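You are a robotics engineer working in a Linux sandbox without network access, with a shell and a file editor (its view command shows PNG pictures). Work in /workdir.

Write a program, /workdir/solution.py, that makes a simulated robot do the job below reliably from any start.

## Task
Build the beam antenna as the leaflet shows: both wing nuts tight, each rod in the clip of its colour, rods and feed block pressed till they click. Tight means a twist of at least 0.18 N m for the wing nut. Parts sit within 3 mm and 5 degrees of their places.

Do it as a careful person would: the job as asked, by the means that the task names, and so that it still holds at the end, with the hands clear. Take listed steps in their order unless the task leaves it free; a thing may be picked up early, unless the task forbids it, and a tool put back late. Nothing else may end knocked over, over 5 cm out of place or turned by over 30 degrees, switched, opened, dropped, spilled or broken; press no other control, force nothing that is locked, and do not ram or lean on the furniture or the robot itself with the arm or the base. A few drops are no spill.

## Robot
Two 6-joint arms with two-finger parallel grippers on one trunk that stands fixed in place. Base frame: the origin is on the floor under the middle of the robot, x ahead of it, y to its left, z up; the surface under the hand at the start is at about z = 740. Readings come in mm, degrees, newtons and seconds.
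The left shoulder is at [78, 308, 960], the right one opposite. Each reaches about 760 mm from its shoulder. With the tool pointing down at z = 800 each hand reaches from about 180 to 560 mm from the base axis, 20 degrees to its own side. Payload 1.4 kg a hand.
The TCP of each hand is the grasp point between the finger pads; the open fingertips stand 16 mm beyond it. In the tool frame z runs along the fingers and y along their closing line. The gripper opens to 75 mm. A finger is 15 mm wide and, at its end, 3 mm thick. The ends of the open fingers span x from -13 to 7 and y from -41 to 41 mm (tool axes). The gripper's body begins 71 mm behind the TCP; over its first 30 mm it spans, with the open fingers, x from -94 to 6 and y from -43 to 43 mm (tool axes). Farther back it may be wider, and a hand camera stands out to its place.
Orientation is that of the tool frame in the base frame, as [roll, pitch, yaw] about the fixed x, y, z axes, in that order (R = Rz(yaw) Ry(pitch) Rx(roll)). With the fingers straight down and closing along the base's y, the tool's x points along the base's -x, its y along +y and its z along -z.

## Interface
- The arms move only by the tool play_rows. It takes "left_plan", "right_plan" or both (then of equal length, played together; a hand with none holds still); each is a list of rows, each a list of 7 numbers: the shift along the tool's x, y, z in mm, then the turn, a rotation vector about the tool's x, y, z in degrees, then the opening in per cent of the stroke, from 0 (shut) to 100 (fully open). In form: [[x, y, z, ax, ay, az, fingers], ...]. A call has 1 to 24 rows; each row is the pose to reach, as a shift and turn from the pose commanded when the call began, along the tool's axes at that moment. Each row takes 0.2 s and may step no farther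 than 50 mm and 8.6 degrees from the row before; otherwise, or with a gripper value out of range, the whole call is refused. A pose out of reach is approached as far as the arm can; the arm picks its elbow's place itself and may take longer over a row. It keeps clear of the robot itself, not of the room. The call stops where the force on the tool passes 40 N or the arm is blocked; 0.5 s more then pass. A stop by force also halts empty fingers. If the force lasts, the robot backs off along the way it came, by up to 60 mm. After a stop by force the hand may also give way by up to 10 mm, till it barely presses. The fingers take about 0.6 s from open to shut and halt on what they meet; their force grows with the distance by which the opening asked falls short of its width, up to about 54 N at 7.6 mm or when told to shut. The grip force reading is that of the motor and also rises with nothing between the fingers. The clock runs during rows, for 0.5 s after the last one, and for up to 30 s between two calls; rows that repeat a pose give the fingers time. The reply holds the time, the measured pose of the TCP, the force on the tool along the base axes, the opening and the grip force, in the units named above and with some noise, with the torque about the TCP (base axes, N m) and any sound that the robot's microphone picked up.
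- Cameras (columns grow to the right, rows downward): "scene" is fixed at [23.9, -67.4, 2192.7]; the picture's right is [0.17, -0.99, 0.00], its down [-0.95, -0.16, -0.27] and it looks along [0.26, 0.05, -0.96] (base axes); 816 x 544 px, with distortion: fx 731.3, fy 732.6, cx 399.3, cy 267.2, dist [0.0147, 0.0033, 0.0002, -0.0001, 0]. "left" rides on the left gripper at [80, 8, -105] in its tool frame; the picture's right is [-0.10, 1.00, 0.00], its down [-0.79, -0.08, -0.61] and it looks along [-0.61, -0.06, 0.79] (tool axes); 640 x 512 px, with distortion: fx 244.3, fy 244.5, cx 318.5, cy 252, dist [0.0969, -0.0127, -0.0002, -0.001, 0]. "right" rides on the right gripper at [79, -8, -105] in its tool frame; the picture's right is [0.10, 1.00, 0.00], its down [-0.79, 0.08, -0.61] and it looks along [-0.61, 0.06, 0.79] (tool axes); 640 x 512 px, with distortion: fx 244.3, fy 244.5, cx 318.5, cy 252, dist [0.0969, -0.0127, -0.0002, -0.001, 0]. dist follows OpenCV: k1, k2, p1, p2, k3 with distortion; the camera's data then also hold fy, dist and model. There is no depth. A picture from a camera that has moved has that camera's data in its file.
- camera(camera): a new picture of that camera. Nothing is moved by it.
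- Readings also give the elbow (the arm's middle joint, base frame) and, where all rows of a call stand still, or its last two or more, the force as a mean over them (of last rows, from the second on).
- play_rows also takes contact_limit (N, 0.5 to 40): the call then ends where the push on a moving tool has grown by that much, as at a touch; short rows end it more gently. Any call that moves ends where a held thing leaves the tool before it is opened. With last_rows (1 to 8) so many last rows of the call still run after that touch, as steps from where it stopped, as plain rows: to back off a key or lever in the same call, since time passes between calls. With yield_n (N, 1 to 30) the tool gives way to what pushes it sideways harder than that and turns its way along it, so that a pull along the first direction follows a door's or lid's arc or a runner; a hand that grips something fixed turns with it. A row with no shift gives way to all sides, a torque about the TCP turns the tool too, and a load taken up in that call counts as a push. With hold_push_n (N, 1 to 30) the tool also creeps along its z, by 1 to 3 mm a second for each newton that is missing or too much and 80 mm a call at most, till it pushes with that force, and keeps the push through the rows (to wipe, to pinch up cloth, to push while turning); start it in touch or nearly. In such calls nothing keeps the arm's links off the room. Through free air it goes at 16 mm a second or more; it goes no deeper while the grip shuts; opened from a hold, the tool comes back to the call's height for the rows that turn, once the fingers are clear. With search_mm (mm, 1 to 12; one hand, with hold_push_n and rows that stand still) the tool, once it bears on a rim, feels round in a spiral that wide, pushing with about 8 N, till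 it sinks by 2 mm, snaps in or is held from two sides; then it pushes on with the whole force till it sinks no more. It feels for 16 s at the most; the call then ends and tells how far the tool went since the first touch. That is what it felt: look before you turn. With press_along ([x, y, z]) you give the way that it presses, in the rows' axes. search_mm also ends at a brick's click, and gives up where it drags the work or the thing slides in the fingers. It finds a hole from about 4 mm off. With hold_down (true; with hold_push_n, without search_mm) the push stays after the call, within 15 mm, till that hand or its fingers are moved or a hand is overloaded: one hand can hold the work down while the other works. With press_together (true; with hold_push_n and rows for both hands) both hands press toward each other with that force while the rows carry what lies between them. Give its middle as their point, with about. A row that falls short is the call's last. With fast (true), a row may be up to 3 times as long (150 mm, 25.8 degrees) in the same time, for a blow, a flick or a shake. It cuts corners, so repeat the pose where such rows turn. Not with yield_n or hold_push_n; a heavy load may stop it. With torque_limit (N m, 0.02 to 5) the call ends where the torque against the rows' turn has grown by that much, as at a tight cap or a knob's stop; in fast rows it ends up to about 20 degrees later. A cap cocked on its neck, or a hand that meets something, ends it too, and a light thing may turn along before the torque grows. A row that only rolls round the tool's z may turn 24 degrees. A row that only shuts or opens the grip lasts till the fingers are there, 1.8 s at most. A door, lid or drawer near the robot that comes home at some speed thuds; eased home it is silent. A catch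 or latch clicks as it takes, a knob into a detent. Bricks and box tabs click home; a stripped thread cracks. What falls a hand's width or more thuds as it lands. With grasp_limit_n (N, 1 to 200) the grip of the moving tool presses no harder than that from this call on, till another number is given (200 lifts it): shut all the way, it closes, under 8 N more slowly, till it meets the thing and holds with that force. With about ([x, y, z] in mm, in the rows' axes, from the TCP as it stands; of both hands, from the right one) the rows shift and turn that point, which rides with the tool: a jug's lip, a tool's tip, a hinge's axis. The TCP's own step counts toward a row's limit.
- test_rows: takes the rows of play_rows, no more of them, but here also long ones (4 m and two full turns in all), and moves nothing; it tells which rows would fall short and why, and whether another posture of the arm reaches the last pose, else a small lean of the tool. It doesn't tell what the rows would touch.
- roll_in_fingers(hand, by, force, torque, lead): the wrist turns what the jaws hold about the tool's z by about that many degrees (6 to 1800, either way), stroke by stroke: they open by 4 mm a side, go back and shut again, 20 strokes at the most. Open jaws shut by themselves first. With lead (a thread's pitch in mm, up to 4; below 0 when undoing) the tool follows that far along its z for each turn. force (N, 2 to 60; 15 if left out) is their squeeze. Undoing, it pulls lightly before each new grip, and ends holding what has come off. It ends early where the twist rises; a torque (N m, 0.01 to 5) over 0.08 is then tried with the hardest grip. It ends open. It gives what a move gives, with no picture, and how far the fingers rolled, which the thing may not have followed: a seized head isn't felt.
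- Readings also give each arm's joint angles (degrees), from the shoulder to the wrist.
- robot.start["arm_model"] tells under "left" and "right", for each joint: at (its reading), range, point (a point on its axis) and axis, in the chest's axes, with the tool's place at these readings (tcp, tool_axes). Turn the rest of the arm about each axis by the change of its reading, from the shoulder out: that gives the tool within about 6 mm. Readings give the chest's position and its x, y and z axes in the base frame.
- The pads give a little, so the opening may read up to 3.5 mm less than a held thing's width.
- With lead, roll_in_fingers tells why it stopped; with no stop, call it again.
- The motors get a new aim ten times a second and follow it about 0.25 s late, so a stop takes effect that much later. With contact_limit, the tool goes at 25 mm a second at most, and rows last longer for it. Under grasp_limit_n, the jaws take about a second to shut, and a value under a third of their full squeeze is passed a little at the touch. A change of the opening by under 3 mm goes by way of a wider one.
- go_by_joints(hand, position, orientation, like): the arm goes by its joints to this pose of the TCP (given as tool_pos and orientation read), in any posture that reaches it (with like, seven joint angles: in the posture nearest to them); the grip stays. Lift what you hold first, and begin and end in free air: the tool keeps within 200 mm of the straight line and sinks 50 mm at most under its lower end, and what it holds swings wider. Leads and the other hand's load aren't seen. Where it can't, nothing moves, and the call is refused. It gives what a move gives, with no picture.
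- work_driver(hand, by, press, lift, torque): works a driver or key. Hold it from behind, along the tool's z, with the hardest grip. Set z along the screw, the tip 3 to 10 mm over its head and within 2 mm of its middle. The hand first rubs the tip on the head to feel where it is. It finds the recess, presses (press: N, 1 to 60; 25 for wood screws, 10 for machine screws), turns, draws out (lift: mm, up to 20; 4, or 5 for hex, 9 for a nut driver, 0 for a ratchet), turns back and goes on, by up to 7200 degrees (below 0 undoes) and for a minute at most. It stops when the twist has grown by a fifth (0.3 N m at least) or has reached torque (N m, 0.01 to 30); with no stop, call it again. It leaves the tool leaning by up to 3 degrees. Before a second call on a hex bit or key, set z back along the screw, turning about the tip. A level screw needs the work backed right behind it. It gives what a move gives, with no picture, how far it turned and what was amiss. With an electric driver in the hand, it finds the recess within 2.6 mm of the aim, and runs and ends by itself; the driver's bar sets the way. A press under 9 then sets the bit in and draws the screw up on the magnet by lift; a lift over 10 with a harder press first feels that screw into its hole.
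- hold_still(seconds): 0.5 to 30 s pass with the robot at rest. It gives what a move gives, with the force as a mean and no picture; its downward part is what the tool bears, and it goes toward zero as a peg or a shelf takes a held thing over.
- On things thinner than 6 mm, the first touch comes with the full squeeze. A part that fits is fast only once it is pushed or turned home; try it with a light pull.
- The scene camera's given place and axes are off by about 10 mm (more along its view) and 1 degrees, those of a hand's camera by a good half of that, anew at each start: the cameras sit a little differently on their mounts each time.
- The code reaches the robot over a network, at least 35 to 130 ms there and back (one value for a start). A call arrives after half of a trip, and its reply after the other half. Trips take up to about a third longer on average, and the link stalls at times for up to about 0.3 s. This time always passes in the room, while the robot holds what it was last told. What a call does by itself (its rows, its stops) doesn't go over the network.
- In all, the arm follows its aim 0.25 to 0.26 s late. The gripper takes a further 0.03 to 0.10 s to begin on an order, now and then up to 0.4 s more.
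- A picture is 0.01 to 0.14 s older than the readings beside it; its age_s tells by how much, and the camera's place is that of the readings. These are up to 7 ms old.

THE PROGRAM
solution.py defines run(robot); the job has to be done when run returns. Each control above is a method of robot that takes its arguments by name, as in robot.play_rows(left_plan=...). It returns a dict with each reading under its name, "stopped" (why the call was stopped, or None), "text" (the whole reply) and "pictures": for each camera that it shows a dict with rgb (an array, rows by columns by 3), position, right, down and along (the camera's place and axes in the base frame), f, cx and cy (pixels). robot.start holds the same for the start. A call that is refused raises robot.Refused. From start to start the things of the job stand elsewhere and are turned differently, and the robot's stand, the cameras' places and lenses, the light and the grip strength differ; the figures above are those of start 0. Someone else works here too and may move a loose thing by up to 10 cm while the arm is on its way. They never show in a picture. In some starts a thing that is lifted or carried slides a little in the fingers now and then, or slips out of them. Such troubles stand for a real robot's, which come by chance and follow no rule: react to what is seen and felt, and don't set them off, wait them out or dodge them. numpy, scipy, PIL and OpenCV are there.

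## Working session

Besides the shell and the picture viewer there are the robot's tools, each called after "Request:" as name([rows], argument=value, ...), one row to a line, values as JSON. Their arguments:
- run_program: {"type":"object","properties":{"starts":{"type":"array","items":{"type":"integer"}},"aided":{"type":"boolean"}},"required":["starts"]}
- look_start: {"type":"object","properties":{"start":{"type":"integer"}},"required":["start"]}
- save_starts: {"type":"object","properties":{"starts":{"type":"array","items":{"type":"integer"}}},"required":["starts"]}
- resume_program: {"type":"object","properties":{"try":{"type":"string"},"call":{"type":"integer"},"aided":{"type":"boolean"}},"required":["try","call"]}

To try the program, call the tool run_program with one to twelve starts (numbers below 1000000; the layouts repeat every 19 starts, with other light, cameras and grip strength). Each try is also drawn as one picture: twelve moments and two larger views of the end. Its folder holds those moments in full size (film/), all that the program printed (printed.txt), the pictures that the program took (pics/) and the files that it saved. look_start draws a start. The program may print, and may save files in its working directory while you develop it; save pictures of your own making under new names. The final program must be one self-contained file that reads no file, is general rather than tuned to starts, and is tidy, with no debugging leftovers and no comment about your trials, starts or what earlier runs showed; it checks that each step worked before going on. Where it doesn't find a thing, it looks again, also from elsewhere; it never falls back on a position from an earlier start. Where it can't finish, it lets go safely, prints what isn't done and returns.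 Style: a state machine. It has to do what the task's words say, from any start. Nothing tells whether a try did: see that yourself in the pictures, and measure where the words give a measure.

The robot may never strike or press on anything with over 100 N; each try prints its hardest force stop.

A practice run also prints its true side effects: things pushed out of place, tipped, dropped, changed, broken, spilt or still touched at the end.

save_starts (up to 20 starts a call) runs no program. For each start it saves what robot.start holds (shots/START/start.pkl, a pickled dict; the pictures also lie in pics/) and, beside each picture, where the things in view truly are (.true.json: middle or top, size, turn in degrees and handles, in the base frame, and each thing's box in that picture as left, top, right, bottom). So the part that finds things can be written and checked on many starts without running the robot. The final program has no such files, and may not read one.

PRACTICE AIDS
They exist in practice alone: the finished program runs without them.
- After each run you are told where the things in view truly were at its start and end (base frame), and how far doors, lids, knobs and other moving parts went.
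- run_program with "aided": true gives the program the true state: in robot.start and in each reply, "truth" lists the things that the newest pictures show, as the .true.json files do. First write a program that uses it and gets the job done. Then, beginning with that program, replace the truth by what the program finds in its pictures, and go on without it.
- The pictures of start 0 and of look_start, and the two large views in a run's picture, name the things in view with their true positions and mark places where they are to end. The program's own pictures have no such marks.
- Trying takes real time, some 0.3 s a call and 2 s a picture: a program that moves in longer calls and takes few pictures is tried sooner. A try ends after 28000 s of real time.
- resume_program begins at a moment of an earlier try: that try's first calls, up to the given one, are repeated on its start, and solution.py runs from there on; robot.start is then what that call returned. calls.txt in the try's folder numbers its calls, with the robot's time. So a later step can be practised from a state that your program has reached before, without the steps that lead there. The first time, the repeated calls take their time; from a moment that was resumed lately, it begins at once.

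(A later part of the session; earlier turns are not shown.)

View /workdir/v/a.png

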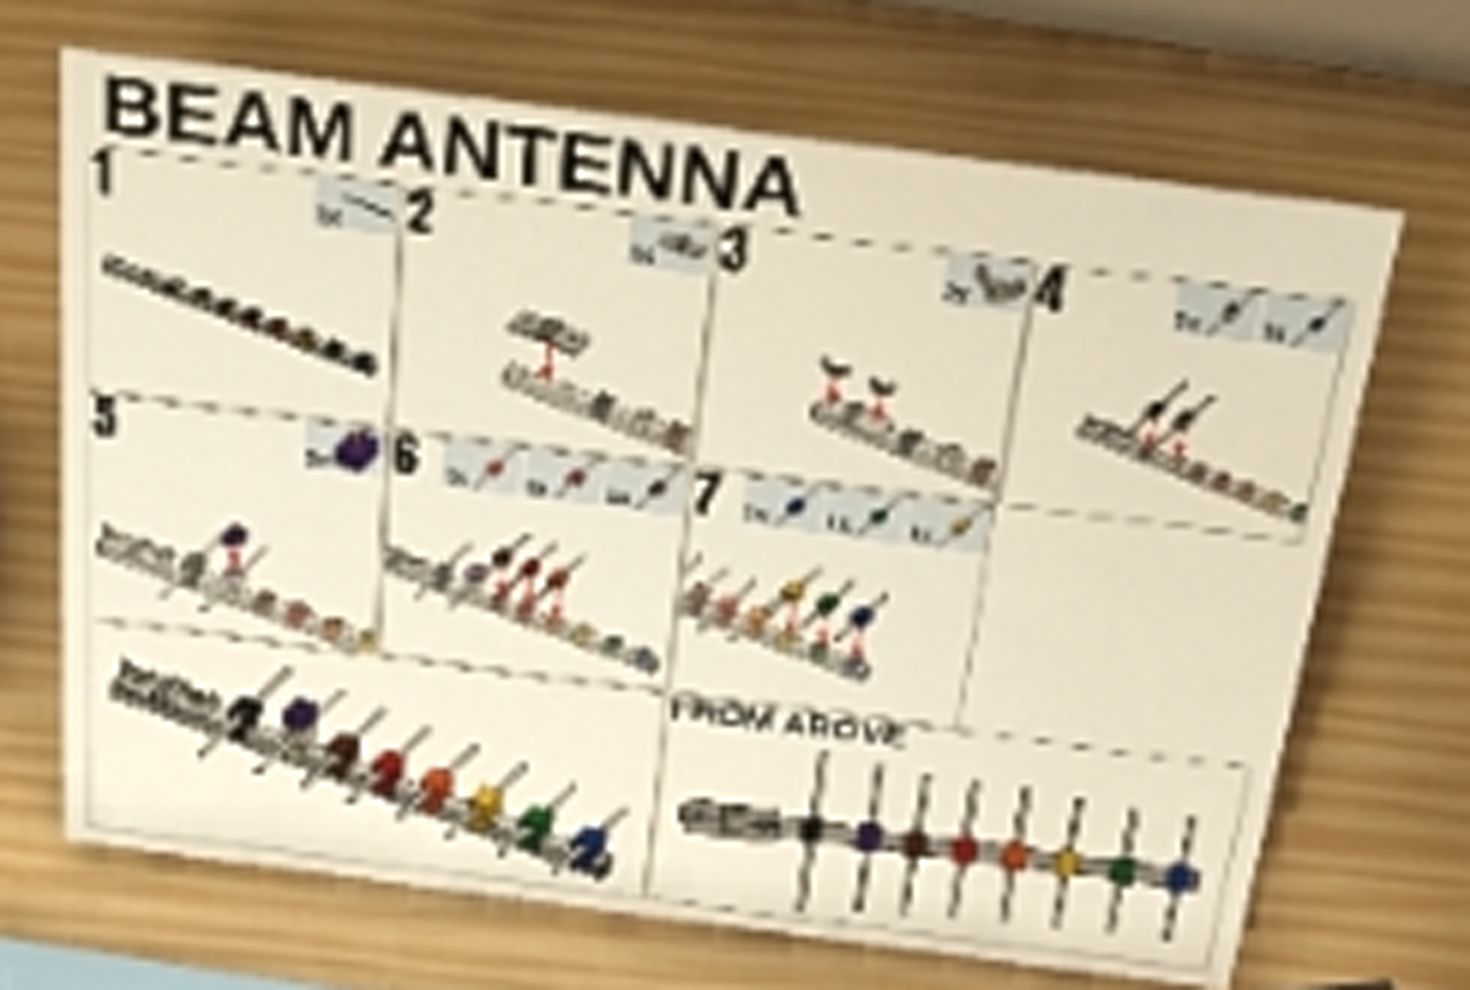

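View /workdir/v/b.png

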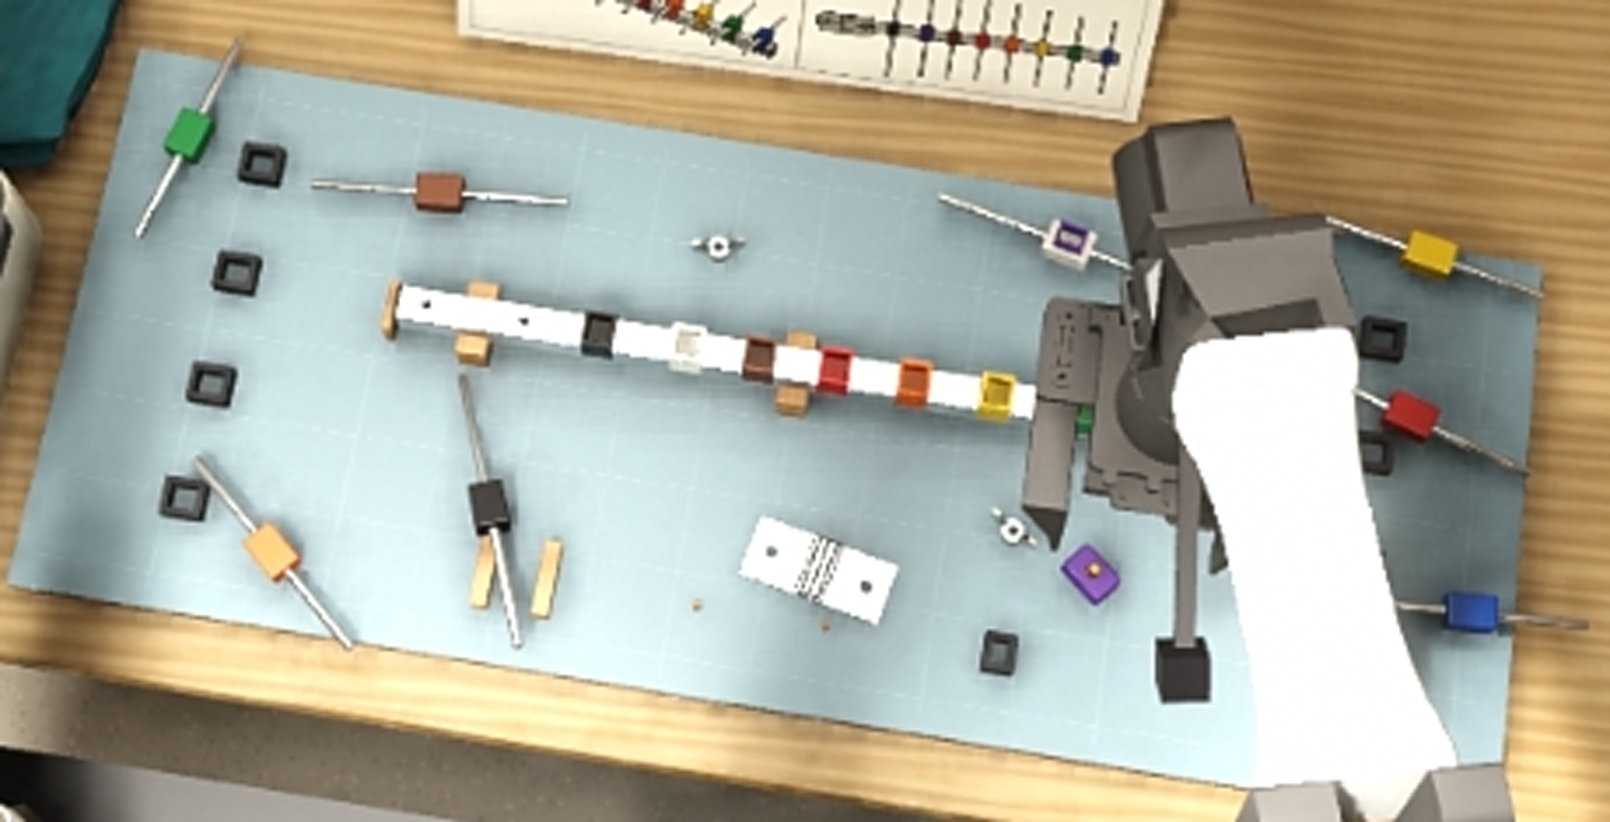

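```bash
cd /workdir; python3 -c "
import cv2, numpy as np
for k in range(0,19,6):
    ims=[cv2.imread(f'shots/{i}/pics/000_scene.png') for i in range(k+1,min(19,k+7))]
    if not ims: continue
    while len(ims)<6: ims.append(ims[0]*0)
    cv2.imwrite(f'v/m{k}.png',np.vstack([np.hstack(ims[j:j+2]) for j in (0,2,4)]))
"
python3 - <<'E'
import json
for i in range(19):
    d=json.load(open(f'/workdir/shots/{i}/pics/000_scene.true.json'))
    print('---',i)
    for t in d['things']:
        print('  ',t['name'],t.get('centre'),t.get('size'),t.get('yaw'),t.get('tilt'),t.get('foot_top_z'))
E
```

```text
--- 0
   mast bracket [349.0, -61.0, 758.0] [84.0, 36.0, 12.0] 78.0 0 [752.0, 764.0]
   black antenna rod [350.0, 131.0, 768.0] [20.0, 176.0, 24.0] 112.0 12 [738.0, 797.0]
   white antenna rod [565.0, -177.0, 768.0] [20.0, 164.0, 32.0] 167.0 0 [752.0, 784.0]
   brown antenna rod [536.0, 197.0, 764.0] [20.0, 154.0, 24.0] 5.0 0 [752.0, 776.0]
   red antenna rod [492.0, -386.0, 764.0] [20.0, 150.0, 24.0] -18.0 0 [752.0, 776.0]
   orange antenna rod [305.0, 249.0, 764.0] [20.0, 146.0, 24.0] 140.0 0 [752.0, 776.0]
   yellow antenna rod [593.0, -388.0, 764.0] [20.0, 142.0, 24.0] 168.0 0 [752.0, 776.0]
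   green antenna rod [547.0, 352.0, 764.0] [20.0, 138.0, 24.0] -104.0 0 [752.0, 776.0]
   blue antenna rod [382.0, -430.0, 764.0] [20.0, 134.0, 24.0] -177.0 0 [752.0, 776.0]
   purple feed block [369.0, -215.0, 767.0] [20.0, 30.0, 31.0] 140.0 0 [752.0, 783.0]
   wing nut [532.0, 28.0, 762.0] [32.0, 12.0, 20.0] 104.0 0 [752.0, 772.0]
   wing nut [389.0, -168.0, 762.0] [32.0, 12.0, 20.0] 59.0 0 [752.0, 772.0]
   teal t-shirt [379.0, 585.0, 778.0] None None None None
   laundry basket [375.0, 590.0, 780.0] [320.0, 240.0, 80.0] -90.0 0 [740.0, 820.0]
   antenna boom [460.0, -30.0, 782.0] [470.0, 21.0, 31.0] -90.0 0 [766.0, 797.0]
   beam antenna work board [435.0, -30.0, 759.0] [860.0, 340.0, 38.0] -90.0 0 [740.0, 778.0]
--- 1
   mast bracket [425.0, 64.0, 758.0] [84.0, 36.0, 12.0] -20.0 0 [752.0, 764.0]
   black antenna rod [500.0, 208.0, 768.0] [20.0, 176.0, 24.0] 0.0 0 [756.0, 780.0]
   white antenna rod [421.0, -575.0, 757.0] [20.0, 164.0, 32.0] 16.0 19 [729.0, 786.0]
   brown antenna rod [723.0, 187.0, 752.0] [20.0, 154.0, 24.0] -15.0 0 [740.0, 764.0]
   red antenna rod [536.0, -489.0, 762.0] [20.0, 150.0, 24.0] 22.0 90 [752.0, 772.0]
   orange antenna rod [395.0, 236.0, 764.0] [20.0, 146.0, 24.0] -138.0 0 [752.0, 776.0]
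   yellow antenna rod [495.0, -307.0, 764.0] [20.0, 142.0, 24.0] 157.0 0 [752.0, 776.0]
   green antenna rod [570.0, 208.0, 768.0] [20.0, 138.0, 24.0] 0.0 0 [756.0, 780.0]
   blue antenna rod [349.0, -503.0, 752.0] [20.0, 134.0, 24.0] -170.0 0 [740.0, 764.0]
   purple feed block [665.0, -422.0, 767.0] [20.0, 30.0, 31.0] -3.0 0 [752.0, 783.0]
   wing nut [345.0, 29.0, 750.0] [32.0, 12.0, 20.0] -36.0 0 [740.0, 760.0]
   wing nut [405.0, -354.0, 762.0] [32.0, 12.0, 20.0] -174.0 0 [752.0, 772.0]
   antenna boom [560.0, -130.0, 782.0] [470.0, 21.0, 31.0] -90.0 0 [766.0, 797.0]
   beam antenna work board [535.0, -130.0, 759.0] [860.0, 340.0, 38.0] -90.0 0 [740.0, 778.0]
--- 2
   mast bracket [430.0, -113.0, 758.0] [84.0, 36.0, 12.0] -107.0 0 [752.0, 764.0]
   black antenna rod [450.0, 158.0, 768.0] [20.0, 176.0, 24.0] 0.0 0 [756.0, 780.0]
   white antenna rod [329.0, -516.0, 768.0] [20.0, 164.0, 32.0] 14.0 0 [752.0, 784.0]
   brown antenna rod [545.0, 150.0, 764.0] [20.0, 154.0, 24.0] -6.0 0 [752.0, 776.0]
   red antenna rod [449.0, -585.0, 764.0] [20.0, 150.0, 24.0] 164.0 0 [752.0, 776.0]
   orange antenna rod [697.0, 145.0, 750.0] [20.0, 146.0, 24.0] 133.0 90 [740.0, 760.0]
   yellow antenna rod [637.0, -187.0, 764.0] [20.0, 142.0, 24.0] 179.0 0 [752.0, 776.0]
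   green antenna rod [330.0, 185.0, 764.0] [20.0, 138.0, 24.0] 153.0 0 [752.0, 776.0]
   blue antenna rod [393.0, -375.0, 764.0] [20.0, 134.0, 24.0] -88.0 0 [752.0, 776.0]
   purple feed block [558.0, -491.0, 762.0] [20.0, 30.0, 31.0] 133.0 90 [752.0, 772.0]
   wing nut [559.0, -173.0, 762.0] [32.0, 12.0, 20.0] -52.0 0 [752.0, 772.0]
   wing nut [514.0, -461.0, 762.0] [32.0, 12.0, 20.0] 36.0 0 [752.0, 772.0]
   antenna boom [510.0, -180.0, 782.0] [470.0, 21.0, 31.0] -90.0 0 [766.0, 797.0]
   beam antenna work board [485.0, -180.0, 759.0] [860.0, 340.0, 38.0] -90.0 0 [740.0, 778.0]
--- 3
   mast bracket [382.0, -5.0, 758.0] [84.0, 36.0, 12.0] 64.0 0 [752.0, 764.0]
   black antenna rod [400.0, 258.0, 768.0] [20.0, 176.0, 24.0] 0.0 0 [756.0, 780.0]
   white antenna rod [627.0, -375.0, 756.0] [20.0, 164.0, 32.0] 144.0 0 [740.0, 772.0]
   brown antenna rod [559.0, 118.0, 764.0] [20.0, 154.0, 24.0] -172.0 0 [752.0, 776.0]
   red antenna rod [356.0, -522.0, 754.0] [20.0, 150.0, 24.0] 13.0 12 [727.0, 781.0]
   orange antenna rod [334.0, 234.0, 765.0] [20.0, 146.0, 24.0] 25.0 13 [738.0, 793.0]
   yellow antenna rod [303.0, -344.0, 764.0] [20.0, 142.0, 24.0] -174.0 0 [752.0, 776.0]
   green antenna rod [518.0, 281.0, 764.0] [20.0, 138.0, 24.0] -118.0 0 [752.0, 776.0]
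   blue antenna rod [401.0, -284.0, 764.0] [20.0, 134.0, 24.0] -4.0 0 [752.0, 776.0]
   purple feed block [359.0, -401.0, 767.0] [20.0, 30.0, 31.0] -123.0 0 [752.0, 783.0]
   wing nut [233.0, -329.0, 750.0] [32.0, 12.0, 20.0] -115.0 0 [740.0, 760.0]
   wing nut [401.0, 95.0, 762.0] [32.0, 12.0, 20.0] -47.0 0 [752.0, 772.0]
   antenna boom [460.0, -80.0, 782.0] [470.0, 21.0, 31.0] -90.0 0 [766.0, 797.0]
   beam antenna work board [435.0, -80.0, 759.0] [860.0, 340.0, 38.0] -90.0 0 [740.0, 778.0]
--- 4
   mast bracket [370.0, 168.0, 758.0] [84.0, 36.0, 12.0] -128.0 0 [752.0, 764.0]
   black antenna rod [500.0, 308.0, 768.0] [20.0, 176.0, 24.0] 0.0 0 [756.0, 780.0]
   white antenna rod [530.0, -361.0, 768.0] [20.0, 164.0, 32.0] 134.0 0 [752.0, 784.0]
   brown antenna rod [627.0, 182.0, 764.0] [20.0, 154.0, 24.0] -165.0 0 [752.0, 776.0]
   red antenna rod [376.0, -302.0, 764.0] [20.0, 150.0, 24.0] -7.0 0 [752.0, 776.0]
   orange antenna rod [401.0, 295.0, 764.0] [20.0, 146.0, 24.0] 24.0 0 [752.0, 776.0]
   yellow antenna rod [669.0, -395.0, 764.0] [20.0, 142.0, 24.0] 146.0 0 [752.0, 776.0]
   green antenna rod [464.0, 116.0, 764.0] [20.0, 138.0, 24.0] -169.0 0 [752.0, 776.0]
   blue antenna rod [467.0, -112.0, 764.0] [20.0, 134.0, 24.0] 156.0 0 [752.0, 776.0]
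   purple feed block [388.0, -408.0, 767.0] [20.0, 30.0, 31.0] 100.0 0 [752.0, 783.0]
   wing nut [595.0, 13.0, 762.0] [32.0, 12.0, 20.0] 115.0 0 [752.0, 772.0]
   wing nut [373.0, 11.0, 762.0] [32.0, 12.0, 20.0] -115.0 0 [752.0, 772.0]
   teal t-shirt [479.0, 585.0, 778.0] None None None None
   laundry basket [475.0, 590.0, 780.0] [320.0, 240.0, 80.0] -90.0 0 [740.0, 820.0]
   antenna boom [560.0, -30.0, 782.0] [470.0, 21.0, 31.0] -90.0 0 [766.0, 797.0]
   beam antenna work board [535.0, -30.0, 759.0] [860.0, 340.0, 38.0] -90.0 0 [740.0, 778.0]
--- 5
   mast bracket [305.0, 102.0, 758.0] [84.0, 36.0, 12.0] 139.0 0 [752.0, 764.0]
   black antenna rod [580.0, 237.0, 764.0] [20.0, 176.0, 24.0] -180.0 0 [752.0, 776.0]
   white antenna rod [356.0, -390.0, 768.0] [20.0, 164.0, 32.0] -174.0 0 [752.0, 784.0]
   brown antenna rod [516.0, 320.0, 764.0] [20.0, 154.0, 24.0] -4.0 0 [752.0, 776.0]
   red antenna rod [453.0, -386.0, 764.0] [20.0, 150.0, 24.0] -8.0 0 [752.0, 776.0]
   orange antenna rod [347.0, 267.0, 764.0] [20.0, 146.0, 24.0] -71.0 0 [752.0, 776.0]
   yellow antenna rod [613.0, -256.0, 762.0] [20.0, 142.0, 24.0] 114.0 21 [726.0, 797.0]
   green antenna rod [470.0, 358.0, 768.0] [20.0, 138.0, 24.0] 0.0 0 [756.0, 780.0]
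   blue antenna rod [273.0, -219.0, 764.0] [20.0, 134.0, 24.0] 174.0 0 [752.0, 776.0]
   purple feed block [244.0, -347.0, 755.0] [20.0, 30.0, 31.0] 133.0 0 [740.0, 771.0]
   wing nut [524.0, -124.0, 762.0] [32.0, 12.0, 20.0] 13.0 0 [752.0, 772.0]
   wing nut [403.0, 96.0, 762.0] [32.0, 12.0, 20.0] 151.0 0 [752.0, 772.0]
   antenna boom [460.0, 20.0, 782.0] [470.0, 21.0, 31.0] -90.0 0 [766.0, 797.0]
   beam antenna work board [435.0, 20.0, 759.0] [860.0, 340.0, 38.0] -90.0 0 [740.0, 778.0]
--- 6
   mast bracket [612.0, 226.0, 758.0] [84.0, 36.0, 12.0] 67.0 0 [752.0, 764.0]
   black antenna rod [404.0, 534.0, 764.0] [20.0, 176.0, 24.0] -169.0 0 [752.0, 776.0]
   white antenna rod [363.0, 136.0, 768.0] [20.0, 164.0, 32.0] 94.0 0 [752.0, 784.0]
   brown antenna rod [559.0, 540.0, 764.0] [20.0, 154.0, 24.0] -110.0 0 [752.0, 776.0]
   red antenna rod [551.0, -230.0, 750.0] [20.0, 150.0, 24.0] 86.0 90 [740.0, 760.0]
   orange antenna rod [376.0, 420.0, 764.0] [20.0, 146.0, 24.0] -79.0 180 [752.0, 776.0]
   yellow antenna rod [593.0, 58.0, 764.0] [20.0, 142.0, 24.0] 143.0 0 [752.0, 776.0]
   green antenna rod [292.0, 547.0, 752.0] [20.0, 138.0, 24.0] -177.0 0 [740.0, 764.0]
   blue antenna rod [461.0, -77.0, 764.0] [20.0, 134.0, 24.0] -2.0 0 [752.0, 776.0]
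   purple feed block [297.0, 236.0, 755.0] [20.0, 30.0, 31.0] 22.0 0 [740.0, 771.0]
   wing nut [632.0, 340.0, 762.0] [32.0, 12.0, 20.0] 75.0 0 [752.0, 772.0]
   wing nut [550.0, 311.0, 762.0] [32.0, 12.0, 20.0] -139.0 0 [752.0, 772.0]
   antenna boom [510.0, 220.0, 782.0] [470.0, 21.0, 31.0] -90.0 0 [766.0, 797.0]
   beam antenna work board [485.0, 220.0, 759.0] [860.0, 340.0, 38.0] -90.0 0 [740.0, 778.0]
--- 7
   mast bracket [375.0, 170.0, 758.0] [84.0, 36.0, 12.0] 25.0 0 [752.0, 764.0]
   black antenna rod [406.0, 340.0, 762.0] [20.0, 176.0, 24.0] -149.0 90 [752.0, 772.0]
   white antenna rod [272.0, -197.0, 768.0] [20.0, 164.0, 32.0] 173.0 0 [752.0, 784.0]
   brown antenna rod [579.0, 302.0, 762.0] [20.0, 154.0, 24.0] 162.0 90 [752.0, 772.0]
   red antenna rod [516.0, -293.0, 764.0] [20.0, 150.0, 24.0] 88.0 0 [752.0, 776.0]
   orange antenna rod [275.0, 240.0, 764.0] [20.0, 146.0, 24.0] 168.0 0 [752.0, 776.0]
   yellow antenna rod [596.0, -398.0, 764.0] [20.0, 142.0, 24.0] 158.0 0 [752.0, 776.0]
   green antenna rod [470.0, 308.0, 768.0] [20.0, 138.0, 24.0] 0.0 0 [756.0, 780.0]
   blue antenna rod [352.0, -445.0, 764.0] [20.0, 134.0, 24.0] -22.0 0 [752.0, 776.0]
   purple feed block [580.0, -214.0, 767.0] [20.0, 30.0, 31.0] -144.0 0 [752.0, 783.0]
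   wing nut [329.0, 71.0, 762.0] [32.0, 12.0, 20.0] -135.0 0 [752.0, 772.0]
   wing nut [412.0, -87.0, 762.0] [32.0, 12.0, 20.0] 149.0 0 [752.0, 772.0]
   antenna boom [460.0, -30.0, 782.0] [470.0, 21.0, 31.0] -90.0 0 [766.0, 797.0]
   beam antenna work board [435.0, -30.0, 759.0] [860.0, 340.0, 38.0] -90.0 0 [740.0, 778.0]
--- 8
   mast bracket [368.0, 6.0, 758.0] [84.0, 36.0, 12.0] 79.0 0 [752.0, 764.0]
   black antenna rod [400.0, 208.0, 768.0] [20.0, 176.0, 24.0] 0.0 0 [756.0, 780.0]
   white antenna rod [252.0, -332.0, 756.0] [20.0, 164.0, 32.0] 175.0 0 [740.0, 772.0]
   brown antenna rod [581.0, 266.0, 764.0] [20.0, 154.0, 24.0] -89.0 0 [752.0, 776.0]
   red antenna rod [587.0, -486.0, 764.0] [20.0, 150.0, 24.0] 170.0 0 [752.0, 776.0]
   orange antenna rod [296.0, 168.0, 764.0] [20.0, 146.0, 24.0] 20.0 0 [752.0, 776.0]
   yellow antenna rod [385.0, -552.0, 764.0] [20.0, 142.0, 24.0] 95.0 0 [752.0, 776.0]
   green antenna rod [434.0, 189.0, 762.0] [20.0, 138.0, 24.0] -170.0 90 [752.0, 772.0]
   blue antenna rod [415.0, -434.0, 762.0] [20.0, 134.0, 24.0] 25.0 90 [752.0, 772.0]
   purple feed block [287.0, -450.0, 767.0] [20.0, 30.0, 31.0] -165.0 0 [752.0, 783.0]
   wing nut [528.0, -113.0, 762.0] [32.0, 12.0, 20.0] 44.0 0 [752.0, 772.0]
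   wing nut [246.0, -78.0, 750.0] [32.0, 12.0, 20.0] 15.0 0 [740.0, 760.0]
   antenna boom [460.0, -130.0, 782.0] [470.0, 21.0, 31.0] -90.0 0 [766.0, 797.0]
   beam antenna work board [435.0, -130.0, 759.0] [860.0, 340.0, 38.0] -90.0 0 [740.0, 778.0]
--- 9
   mast bracket [399.0, 230.0, 758.0] [84.0, 36.0, 12.0] 2.0 0 [752.0, 764.0]
   black antenna rod [407.0, 381.0, 763.0] [20.0, 176.0, 24.0] 176.0 88 [744.0, 783.0]
   white antenna rod [372.0, -188.0, 768.0] [20.0, 164.0, 32.0] -76.0 0 [752.0, 784.0]
   brown antenna rod [608.0, 274.0, 764.0] [20.0, 154.0, 24.0] 17.0 0 [752.0, 776.0]
   red antenna rod [644.0, -341.0, 764.0] [20.0, 150.0, 24.0] -170.0 0 [752.0, 776.0]
   orange antenna rod [290.0, 173.0, 750.0] [20.0, 146.0, 24.0] 178.0 90 [740.0, 760.0]
   yellow antenna rod [463.0, -372.0, 764.0] [20.0, 142.0, 24.0] 9.0 0 [752.0, 776.0]
   green antenna rod [587.0, 391.0, 764.0] [20.0, 138.0, 24.0] -79.0 0 [752.0, 776.0]
   blue antenna rod [569.0, -127.0, 764.0] [20.0, 134.0, 24.0] -21.0 0 [752.0, 776.0]
   purple feed block [341.0, -392.0, 767.0] [20.0, 30.0, 31.0] -34.0 0 [752.0, 783.0]
   wing nut [629.0, 78.0, 762.0] [32.0, 12.0, 20.0] -37.0 0 [752.0, 772.0]
   wing nut [446.0, 168.0, 762.0] [32.0, 12.0, 20.0] 71.0 0 [752.0, 772.0]
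   teal t-shirt [429.0, 635.0, 778.0] None None None None
   laundry basket [425.0, 640.0, 780.0] [320.0, 240.0, 80.0] -90.0 0 [740.0, 820.0]
   antenna boom [510.0, 20.0, 782.0] [470.0, 21.0, 31.0] -90.0 0 [766.0, 797.0]
   beam antenna work board [485.0, 20.0, 759.0] [860.0, 340.0, 38.0] -90.0 0 [740.0, 778.0]
--- 10
   mast bracket [371.0, -109.0, 758.0] [84.0, 36.0, 12.0] 4.0 0 [752.0, 764.0]
   black antenna rod [552.0, 261.0, 764.0] [20.0, 176.0, 24.0] 9.0 0 [752.0, 776.0]
   white antenna rod [639.0, -366.0, 750.0] [20.0, 164.0, 32.0] -160.0 90 [740.0, 760.0]
   brown antenna rod [291.0, 365.0, 762.0] [20.0, 154.0, 24.0] 21.0 90 [752.0, 772.0]
   red antenna rod [616.0, -243.0, 754.0] [20.0, 150.0, 24.0] 84.0 12 [727.0, 781.0]
   orange antenna rod [346.0, 197.0, 764.0] [20.0, 146.0, 24.0] -81.0 0 [752.0, 776.0]
   yellow antenna rod [241.0, -275.0, 750.0] [20.0, 142.0, 24.0] -174.0 90 [740.0, 760.0]
   green antenna rod [459.0, 413.0, 764.0] [20.0, 138.0, 24.0] 92.0 0 [752.0, 776.0]
   blue antenna rod [339.0, -214.0, 764.0] [20.0, 134.0, 24.0] 156.0 0 [752.0, 776.0]
   purple feed block [503.0, -135.0, 767.0] [20.0, 30.0, 31.0] -23.0 0 [752.0, 783.0]
   wing nut [249.0, 83.0, 745.0] [32.0, 12.0, 20.0] 121.0 113 [736.0, 755.0]
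   wing nut [515.0, -54.0, 762.0] [32.0, 12.0, 20.0] -94.0 0 [752.0, 772.0]
   antenna boom [460.0, 20.0, 782.0] [470.0, 21.0, 31.0] -90.0 0 [766.0, 797.0]
   beam antenna work board [435.0, 20.0, 759.0] [860.0, 340.0, 38.0] -90.0 0 [740.0, 778.0]
--- 11
   mast bracket [293.0, -111.0, 758.0] [84.0, 36.0, 12.0] 105.0 0 [752.0, 764.0]
   black antenna rod [400.0, 258.0, 768.0] [20.0, 176.0, 24.0] 0.0 0 [756.0, 780.0]
   white antenna rod [330.0, -418.0, 772.0] [20.0, 164.0, 32.0] 0.0 0 [756.0, 788.0]
   brown antenna rod [268.0, 246.0, 764.0] [20.0, 154.0, 24.0] -15.0 0 [752.0, 776.0]
   red antenna rod [486.0, -448.0, 764.0] [20.0, 150.0, 24.0] -16.0 0 [752.0, 776.0]
   orange antenna rod [330.0, 258.0, 768.0] [20.0, 146.0, 24.0] 0.0 0 [756.0, 780.0]
   yellow antenna rod [604.0, -396.0, 764.0] [20.0, 142.0, 24.0] -30.0 0 [752.0, 776.0]
   green antenna rod [551.0, 298.0, 764.0] [20.0, 138.0, 24.0] 88.0 0 [752.0, 776.0]
   blue antenna rod [397.0, -471.0, 764.0] [20.0, 134.0, 24.0] 16.0 0 [752.0, 776.0]
   purple feed block [552.0, -47.0, 767.0] [20.0, 30.0, 31.0] -58.0 0 [752.0, 783.0]
   wing nut [400.0, -280.0, 762.0] [32.0, 12.0, 20.0] -102.0 0 [752.0, 772.0]
   wing nut [585.0, 12.0, 762.0] [32.0, 12.0, 20.0] -45.0 0 [752.0, 772.0]
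   antenna boom [460.0, -80.0, 782.0] [470.0, 21.0, 31.0] -90.0 0 [766.0, 797.0]
   beam antenna work board [435.0, -80.0, 759.0] [860.0, 340.0, 38.0] -90.0 0 [740.0, 778.0]
--- 12
   mast bracket [387.0, -315.0, 758.0] [84.0, 36.0, 12.0] 3.0 0 [752.0, 764.0]
   black antenna rod [629.0, 71.0, 764.0] [20.0, 176.0, 24.0] 2.0 0 [752.0, 776.0]
   white antenna rod [352.0, -441.0, 768.0] [20.0, 164.0, 32.0] -136.0 0 [752.0, 784.0]
   brown antenna rod [564.0, 156.0, 764.0] [20.0, 154.0, 24.0] 1.0 0 [752.0, 776.0]
   red antenna rod [642.0, -507.0, 764.0] [20.0, 150.0, 24.0] 100.0 0 [752.0, 776.0]
   orange antenna rod [342.0, 198.0, 764.0] [20.0, 146.0, 24.0] 150.0 0 [752.0, 776.0]
   yellow antenna rod [611.0, -407.0, 764.0] [20.0, 142.0, 24.0] -58.0 0 [752.0, 776.0]
   green antenna rod [424.0, 223.0, 764.0] [20.0, 138.0, 24.0] -178.0 0 [752.0, 776.0]
   blue antenna rod [450.0, -468.0, 768.0] [20.0, 134.0, 24.0] 0.0 0 [756.0, 780.0]
   purple feed block [356.0, -546.0, 767.0] [20.0, 30.0, 31.0] 75.0 0 [752.0, 783.0]
   wing nut [422.0, -63.0, 762.0] [32.0, 12.0, 20.0] 125.0 0 [752.0, 772.0]
   wing nut [554.0, 1.0, 762.0] [32.0, 12.0, 20.0] 172.0 0 [752.0, 772.0]
   teal t-shirt [429.0, 485.0, 778.0] None None None None
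   laundry basket [425.0, 490.0, 780.0] [320.0, 240.0, 80.0] -90.0 0 [740.0, 820.0]
   antenna boom [510.0, -130.0, 782.0] [470.0, 21.0, 31.0] -90.0 0 [766.0, 797.0]
   beam antenna work board [485.0, -130.0, 759.0] [860.0, 340.0, 38.0] -90.0 0 [740.0, 778.0]
--- 13
   mast bracket [377.0, 56.0, 758.0] [84.0, 36.0, 12.0] -3.0 0 [752.0, 764.0]
   black antenna rod [343.0, 371.0, 752.0] [20.0, 176.0, 24.0] 5.0 0 [740.0, 764.0]
   white antenna rod [400.0, -244.0, 768.0] [20.0, 164.0, 32.0] -35.0 0 [752.0, 784.0]
   brown antenna rod [692.0, 319.0, 764.0] [20.0, 154.0, 24.0] 93.0 0 [752.0, 776.0]
   red antenna rod [562.0, -338.0, 764.0] [20.0, 150.0, 24.0] 13.0 0 [752.0, 776.0]
   orange antenna rod [411.0, 143.0, 764.0] [20.0, 146.0, 24.0] 58.0 0 [752.0, 776.0]
   yellow antenna rod [633.0, -306.0, 764.0] [20.0, 142.0, 24.0] 11.0 0 [752.0, 776.0]
   green antenna rod [528.0, 415.0, 764.0] [20.0, 138.0, 24.0] -171.0 0 [752.0, 776.0]
   blue antenna rod [500.0, -268.0, 768.0] [20.0, 134.0, 24.0] 0.0 0 [756.0, 780.0]
   purple feed block [469.0, -60.0, 767.0] [20.0, 30.0, 31.0] -160.0 0 [752.0, 783.0]
   wing nut [475.0, -13.0, 762.0] [32.0, 12.0, 20.0] 173.0 0 [752.0, 772.0]
   wing nut [630.0, -92.0, 762.0] [32.0, 12.0, 20.0] -98.0 0 [752.0, 772.0]
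   antenna boom [560.0, 70.0, 782.0] [470.0, 21.0, 31.0] -90.0 0 [766.0, 797.0]
   beam antenna work board [535.0, 70.0, 759.0] [860.0, 340.0, 38.0] -90.0 0 [740.0, 778.0]
--- 14
   mast bracket [381.0, 347.0, 758.0] [84.0, 36.0, 12.0] 164.0 0 [752.0, 764.0]
   black antenna rod [500.0, 308.0, 768.0] [20.0, 176.0, 24.0] 0.0 0 [756.0, 780.0]
   white antenna rod [418.0, -402.0, 768.0] [20.0, 164.0, 32.0] -131.0 0 [752.0, 784.0]
   brown antenna rod [668.0, 279.0, 764.0] [20.0, 154.0, 24.0] -21.0 0 [752.0, 776.0]
   red antenna rod [570.0, -368.0, 768.0] [20.0, 150.0, 24.0] 0.0 0 [756.0, 780.0]
   orange antenna rod [379.0, 244.0, 764.0] [20.0, 146.0, 24.0] -44.0 0 [752.0, 776.0]
   yellow antenna rod [462.0, -235.0, 764.0] [20.0, 142.0, 24.0] -115.0 0 [752.0, 776.0]
   green antenna rod [424.0, 112.0, 769.0] [20.0, 138.0, 24.0] -173.0 8 [747.0, 790.0]
   blue antenna rod [654.0, -228.0, 764.0] [20.0, 134.0, 24.0] -2.0 0 [752.0, 776.0]
   purple feed block [630.0, -13.0, 767.0] [20.0, 30.0, 31.0] 89.0 0 [752.0, 783.0]
   wing nut [455.0, -4.0, 762.0] [32.0, 12.0, 20.0] 145.0 0 [752.0, 772.0]
   wing nut [372.0, -118.0, 762.0] [32.0, 12.0, 20.0] -167.0 0 [752.0, 772.0]
   antenna boom [560.0, -30.0, 782.0] [470.0, 21.0, 31.0] -90.0 0 [766.0, 797.0]
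   beam antenna work board [535.0, -30.0, 759.0] [860.0, 340.0, 38.0] -90.0 0 [740.0, 778.0]
--- 15
   mast bracket [304.0, -179.0, 753.0] [84.0, 36.0, 12.0] -90.0 27 [740.0, 767.0]
   black antenna rod [408.0, 255.0, 764.0] [20.0, 176.0, 24.0] -96.0 0 [752.0, 776.0]
   white antenna rod [429.0, -424.0, 768.0] [20.0, 164.0, 32.0] 65.0 0 [752.0, 784.0]
   brown antenna rod [646.0, 270.0, 764.0] [20.0, 154.0, 24.0] -19.0 0 [752.0, 776.0]
   red antenna rod [568.0, -196.0, 764.0] [20.0, 150.0, 24.0] -18.0 0 [752.0, 776.0]
   orange antenna rod [549.0, 229.0, 764.0] [20.0, 146.0, 24.0] -179.0 0 [752.0, 776.0]
   yellow antenna rod [578.0, -407.0, 763.0] [20.0, 142.0, 24.0] 153.0 90 [748.0, 777.0]
   green antenna rod [398.0, 144.0, 762.0] [20.0, 138.0, 24.0] 103.0 90 [752.0, 772.0]
   blue antenna rod [448.0, -270.0, 764.0] [20.0, 134.0, 24.0] 166.0 0 [752.0, 776.0]
   purple feed block [461.0, -162.0, 767.0] [20.0, 30.0, 31.0] -150.0 0 [752.0, 783.0]
   wing nut [578.0, 27.0, 762.0] [32.0, 12.0, 20.0] 8.0 0 [752.0, 772.0]
   wing nut [292.0, 165.0, 746.0] [32.0, 12.0, 20.0] -70.0 90 [740.0, 752.0]
   teal t-shirt [429.0, 585.0, 778.0] None None None None
   laundry basket [425.0, 590.0, 780.0] [320.0, 240.0, 80.0] -90.0 0 [740.0, 820.0]
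   antenna boom [510.0, -30.0, 782.0] [470.0, 21.0, 31.0] -90.0 0 [766.0, 797.0]
   beam antenna work board [485.0, -30.0, 759.0] [860.0, 340.0, 38.0] -90.0 0 [740.0, 778.0]
--- 16
   mast bracket [381.0, -186.0, 758.0] [84.0, 36.0, 12.0] 161.0 0 [752.0, 764.0]
   black antenna rod [500.0, 208.0, 768.0] [20.0, 176.0, 24.0] 0.0 0 [756.0, 780.0]
   white antenna rod [448.0, -372.0, 768.0] [20.0, 164.0, 32.0] 90.0 0 [752.0, 784.0]
   brown antenna rod [726.0, 190.0, 752.0] [20.0, 154.0, 24.0] 3.0 0 [740.0, 764.0]
   red antenna rod [570.0, -468.0, 768.0] [20.0, 150.0, 24.0] 0.0 0 [756.0, 780.0]
   orange antenna rod [487.0, 1.0, 764.0] [20.0, 146.0, 24.0] 165.0 0 [752.0, 776.0]
   yellow antenna rod [392.0, -465.0, 764.0] [20.0, 142.0, 24.0] 22.0 0 [752.0, 776.0]
   green antenna rod [570.0, 208.0, 768.0] [20.0, 138.0, 24.0] 0.0 0 [756.0, 780.0]
   blue antenna rod [532.0, -469.0, 764.0] [20.0, 134.0, 24.0] 1.0 0 [752.0, 776.0]
   purple feed block [461.0, -431.0, 767.0] [20.0, 30.0, 31.0] -38.0 0 [752.0, 783.0]
   wing nut [513.0, -326.0, 762.0] [32.0, 12.0, 20.0] 65.0 0 [752.0, 772.0]
   wing nut [645.0, -48.0, 762.0] [32.0, 12.0, 20.0] 164.0 0 [752.0, 772.0]
   teal t-shirt [479.0, 485.0, 778.0] None None None None
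   laundry basket [475.0, 490.0, 780.0] [320.0, 240.0, 80.0] -90.0 0 [740.0, 820.0]
--- 17
   mast bracket [306.0, -137.0, 755.0] [84.0, 36.0, 12.0] 103.0 20 [740.0, 770.0]
   black antenna rod [638.0, 261.0, 764.0] [20.0, 176.0, 24.0] 88.0 0 [752.0, 776.0]
   white antenna rod [351.0, -385.0, 768.0] [20.0, 164.0, 32.0] 145.0 0 [752.0, 784.0]
   brown antenna rod [603.0, 33.0, 764.0] [20.0, 154.0, 24.0] 162.0 0 [752.0, 776.0]
   red antenna rod [607.0, -254.0, 764.0] [20.0, 150.0, 24.0] 5.0 0 [752.0, 776.0]
   orange antenna rod [345.0, 164.0, 764.0] [20.0, 146.0, 24.0] -142.0 0 [752.0, 776.0]
   yellow antenna rod [465.0, -549.0, 764.0] [20.0, 142.0, 24.0] 6.0 0 [752.0, 776.0]
   green antenna rod [610.0, 156.0, 764.0] [20.0, 138.0, 24.0] -84.0 0 [752.0, 776.0]
   blue antenna rod [684.0, -488.0, 752.0] [20.0, 134.0, 24.0] -40.0 0 [740.0, 764.0]
   purple feed block [456.0, -38.0, 767.0] [20.0, 30.0, 31.0] 120.0 0 [752.0, 783.0]
   wing nut [441.0, 16.0, 762.0] [32.0, 12.0, 20.0] 167.0 0 [752.0, 772.0]
   wing nut [412.0, -89.0, 762.0] [32.0, 12.0, 20.0] 111.0 0 [752.0, 772.0]
   teal t-shirt [429.0, 485.0, 778.0] None None None None
   laundry basket [425.0, 490.0, 780.0] [320.0, 240.0, 80.0] -90.0 0 [740.0, 820.0]
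   antenna boom [510.0, -130.0, 782.0] [470.0, 21.0, 31.0] -90.0 0 [766.0, 797.0]
   beam antenna work board [485.0, -130.0, 759.0] [860.0, 340.0, 38.0] -90.0 0 [740.0, 778.0]
--- 18
   mast bracket [385.0, -70.0, 758.0] [84.0, 36.0, 12.0] 62.0 0 [752.0, 764.0]
   black antenna rod [489.0, 217.0, 764.0] [20.0, 176.0, 24.0] 177.0 0 [752.0, 776.0]
   white antenna rod [598.0, -179.0, 768.0] [20.0, 164.0, 32.0] -4.0 0 [752.0, 784.0]
   brown antenna rod [646.0, 364.0, 764.0] [20.0, 154.0, 24.0] -96.0 0 [752.0, 776.0]
   red antenna rod [532.0, -334.0, 764.0] [20.0, 150.0, 24.0] -86.0 0 [752.0, 776.0]
   orange antenna rod [368.0, 312.0, 764.0] [20.0, 146.0, 24.0] -157.0 0 [752.0, 776.0]
   yellow antenna rod [530.0, -456.0, 764.0] [20.0, 142.0, 24.0] 165.0 0 [752.0, 776.0]
   green antenna rod [658.0, 82.0, 764.0] [20.0, 138.0, 24.0] -20.0 0 [752.0, 776.0]
   blue antenna rod [378.0, -405.0, 764.0] [20.0, 134.0, 24.0] -173.0 0 [752.0, 776.0]
   purple feed block [476.0, -79.0, 767.0] [20.0, 30.0, 31.0] 41.0 0 [752.0, 783.0]
   wing nut [351.0, -248.0, 751.0] [32.0, 12.0, 20.0] -14.0 8 [738.0, 763.0]
   wing nut [347.0, 112.0, 750.0] [32.0, 12.0, 20.0] 29.0 0 [740.0, 760.0]
   antenna boom [560.0, -30.0, 782.0] [470.0, 21.0, 31.0] -90.0 0 [766.0, 797.0]
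   beam antenna work board [535.0, -30.0, 759.0] [860.0, 340.0, 38.0] -90.0 0 [740.0, 778.0]
```

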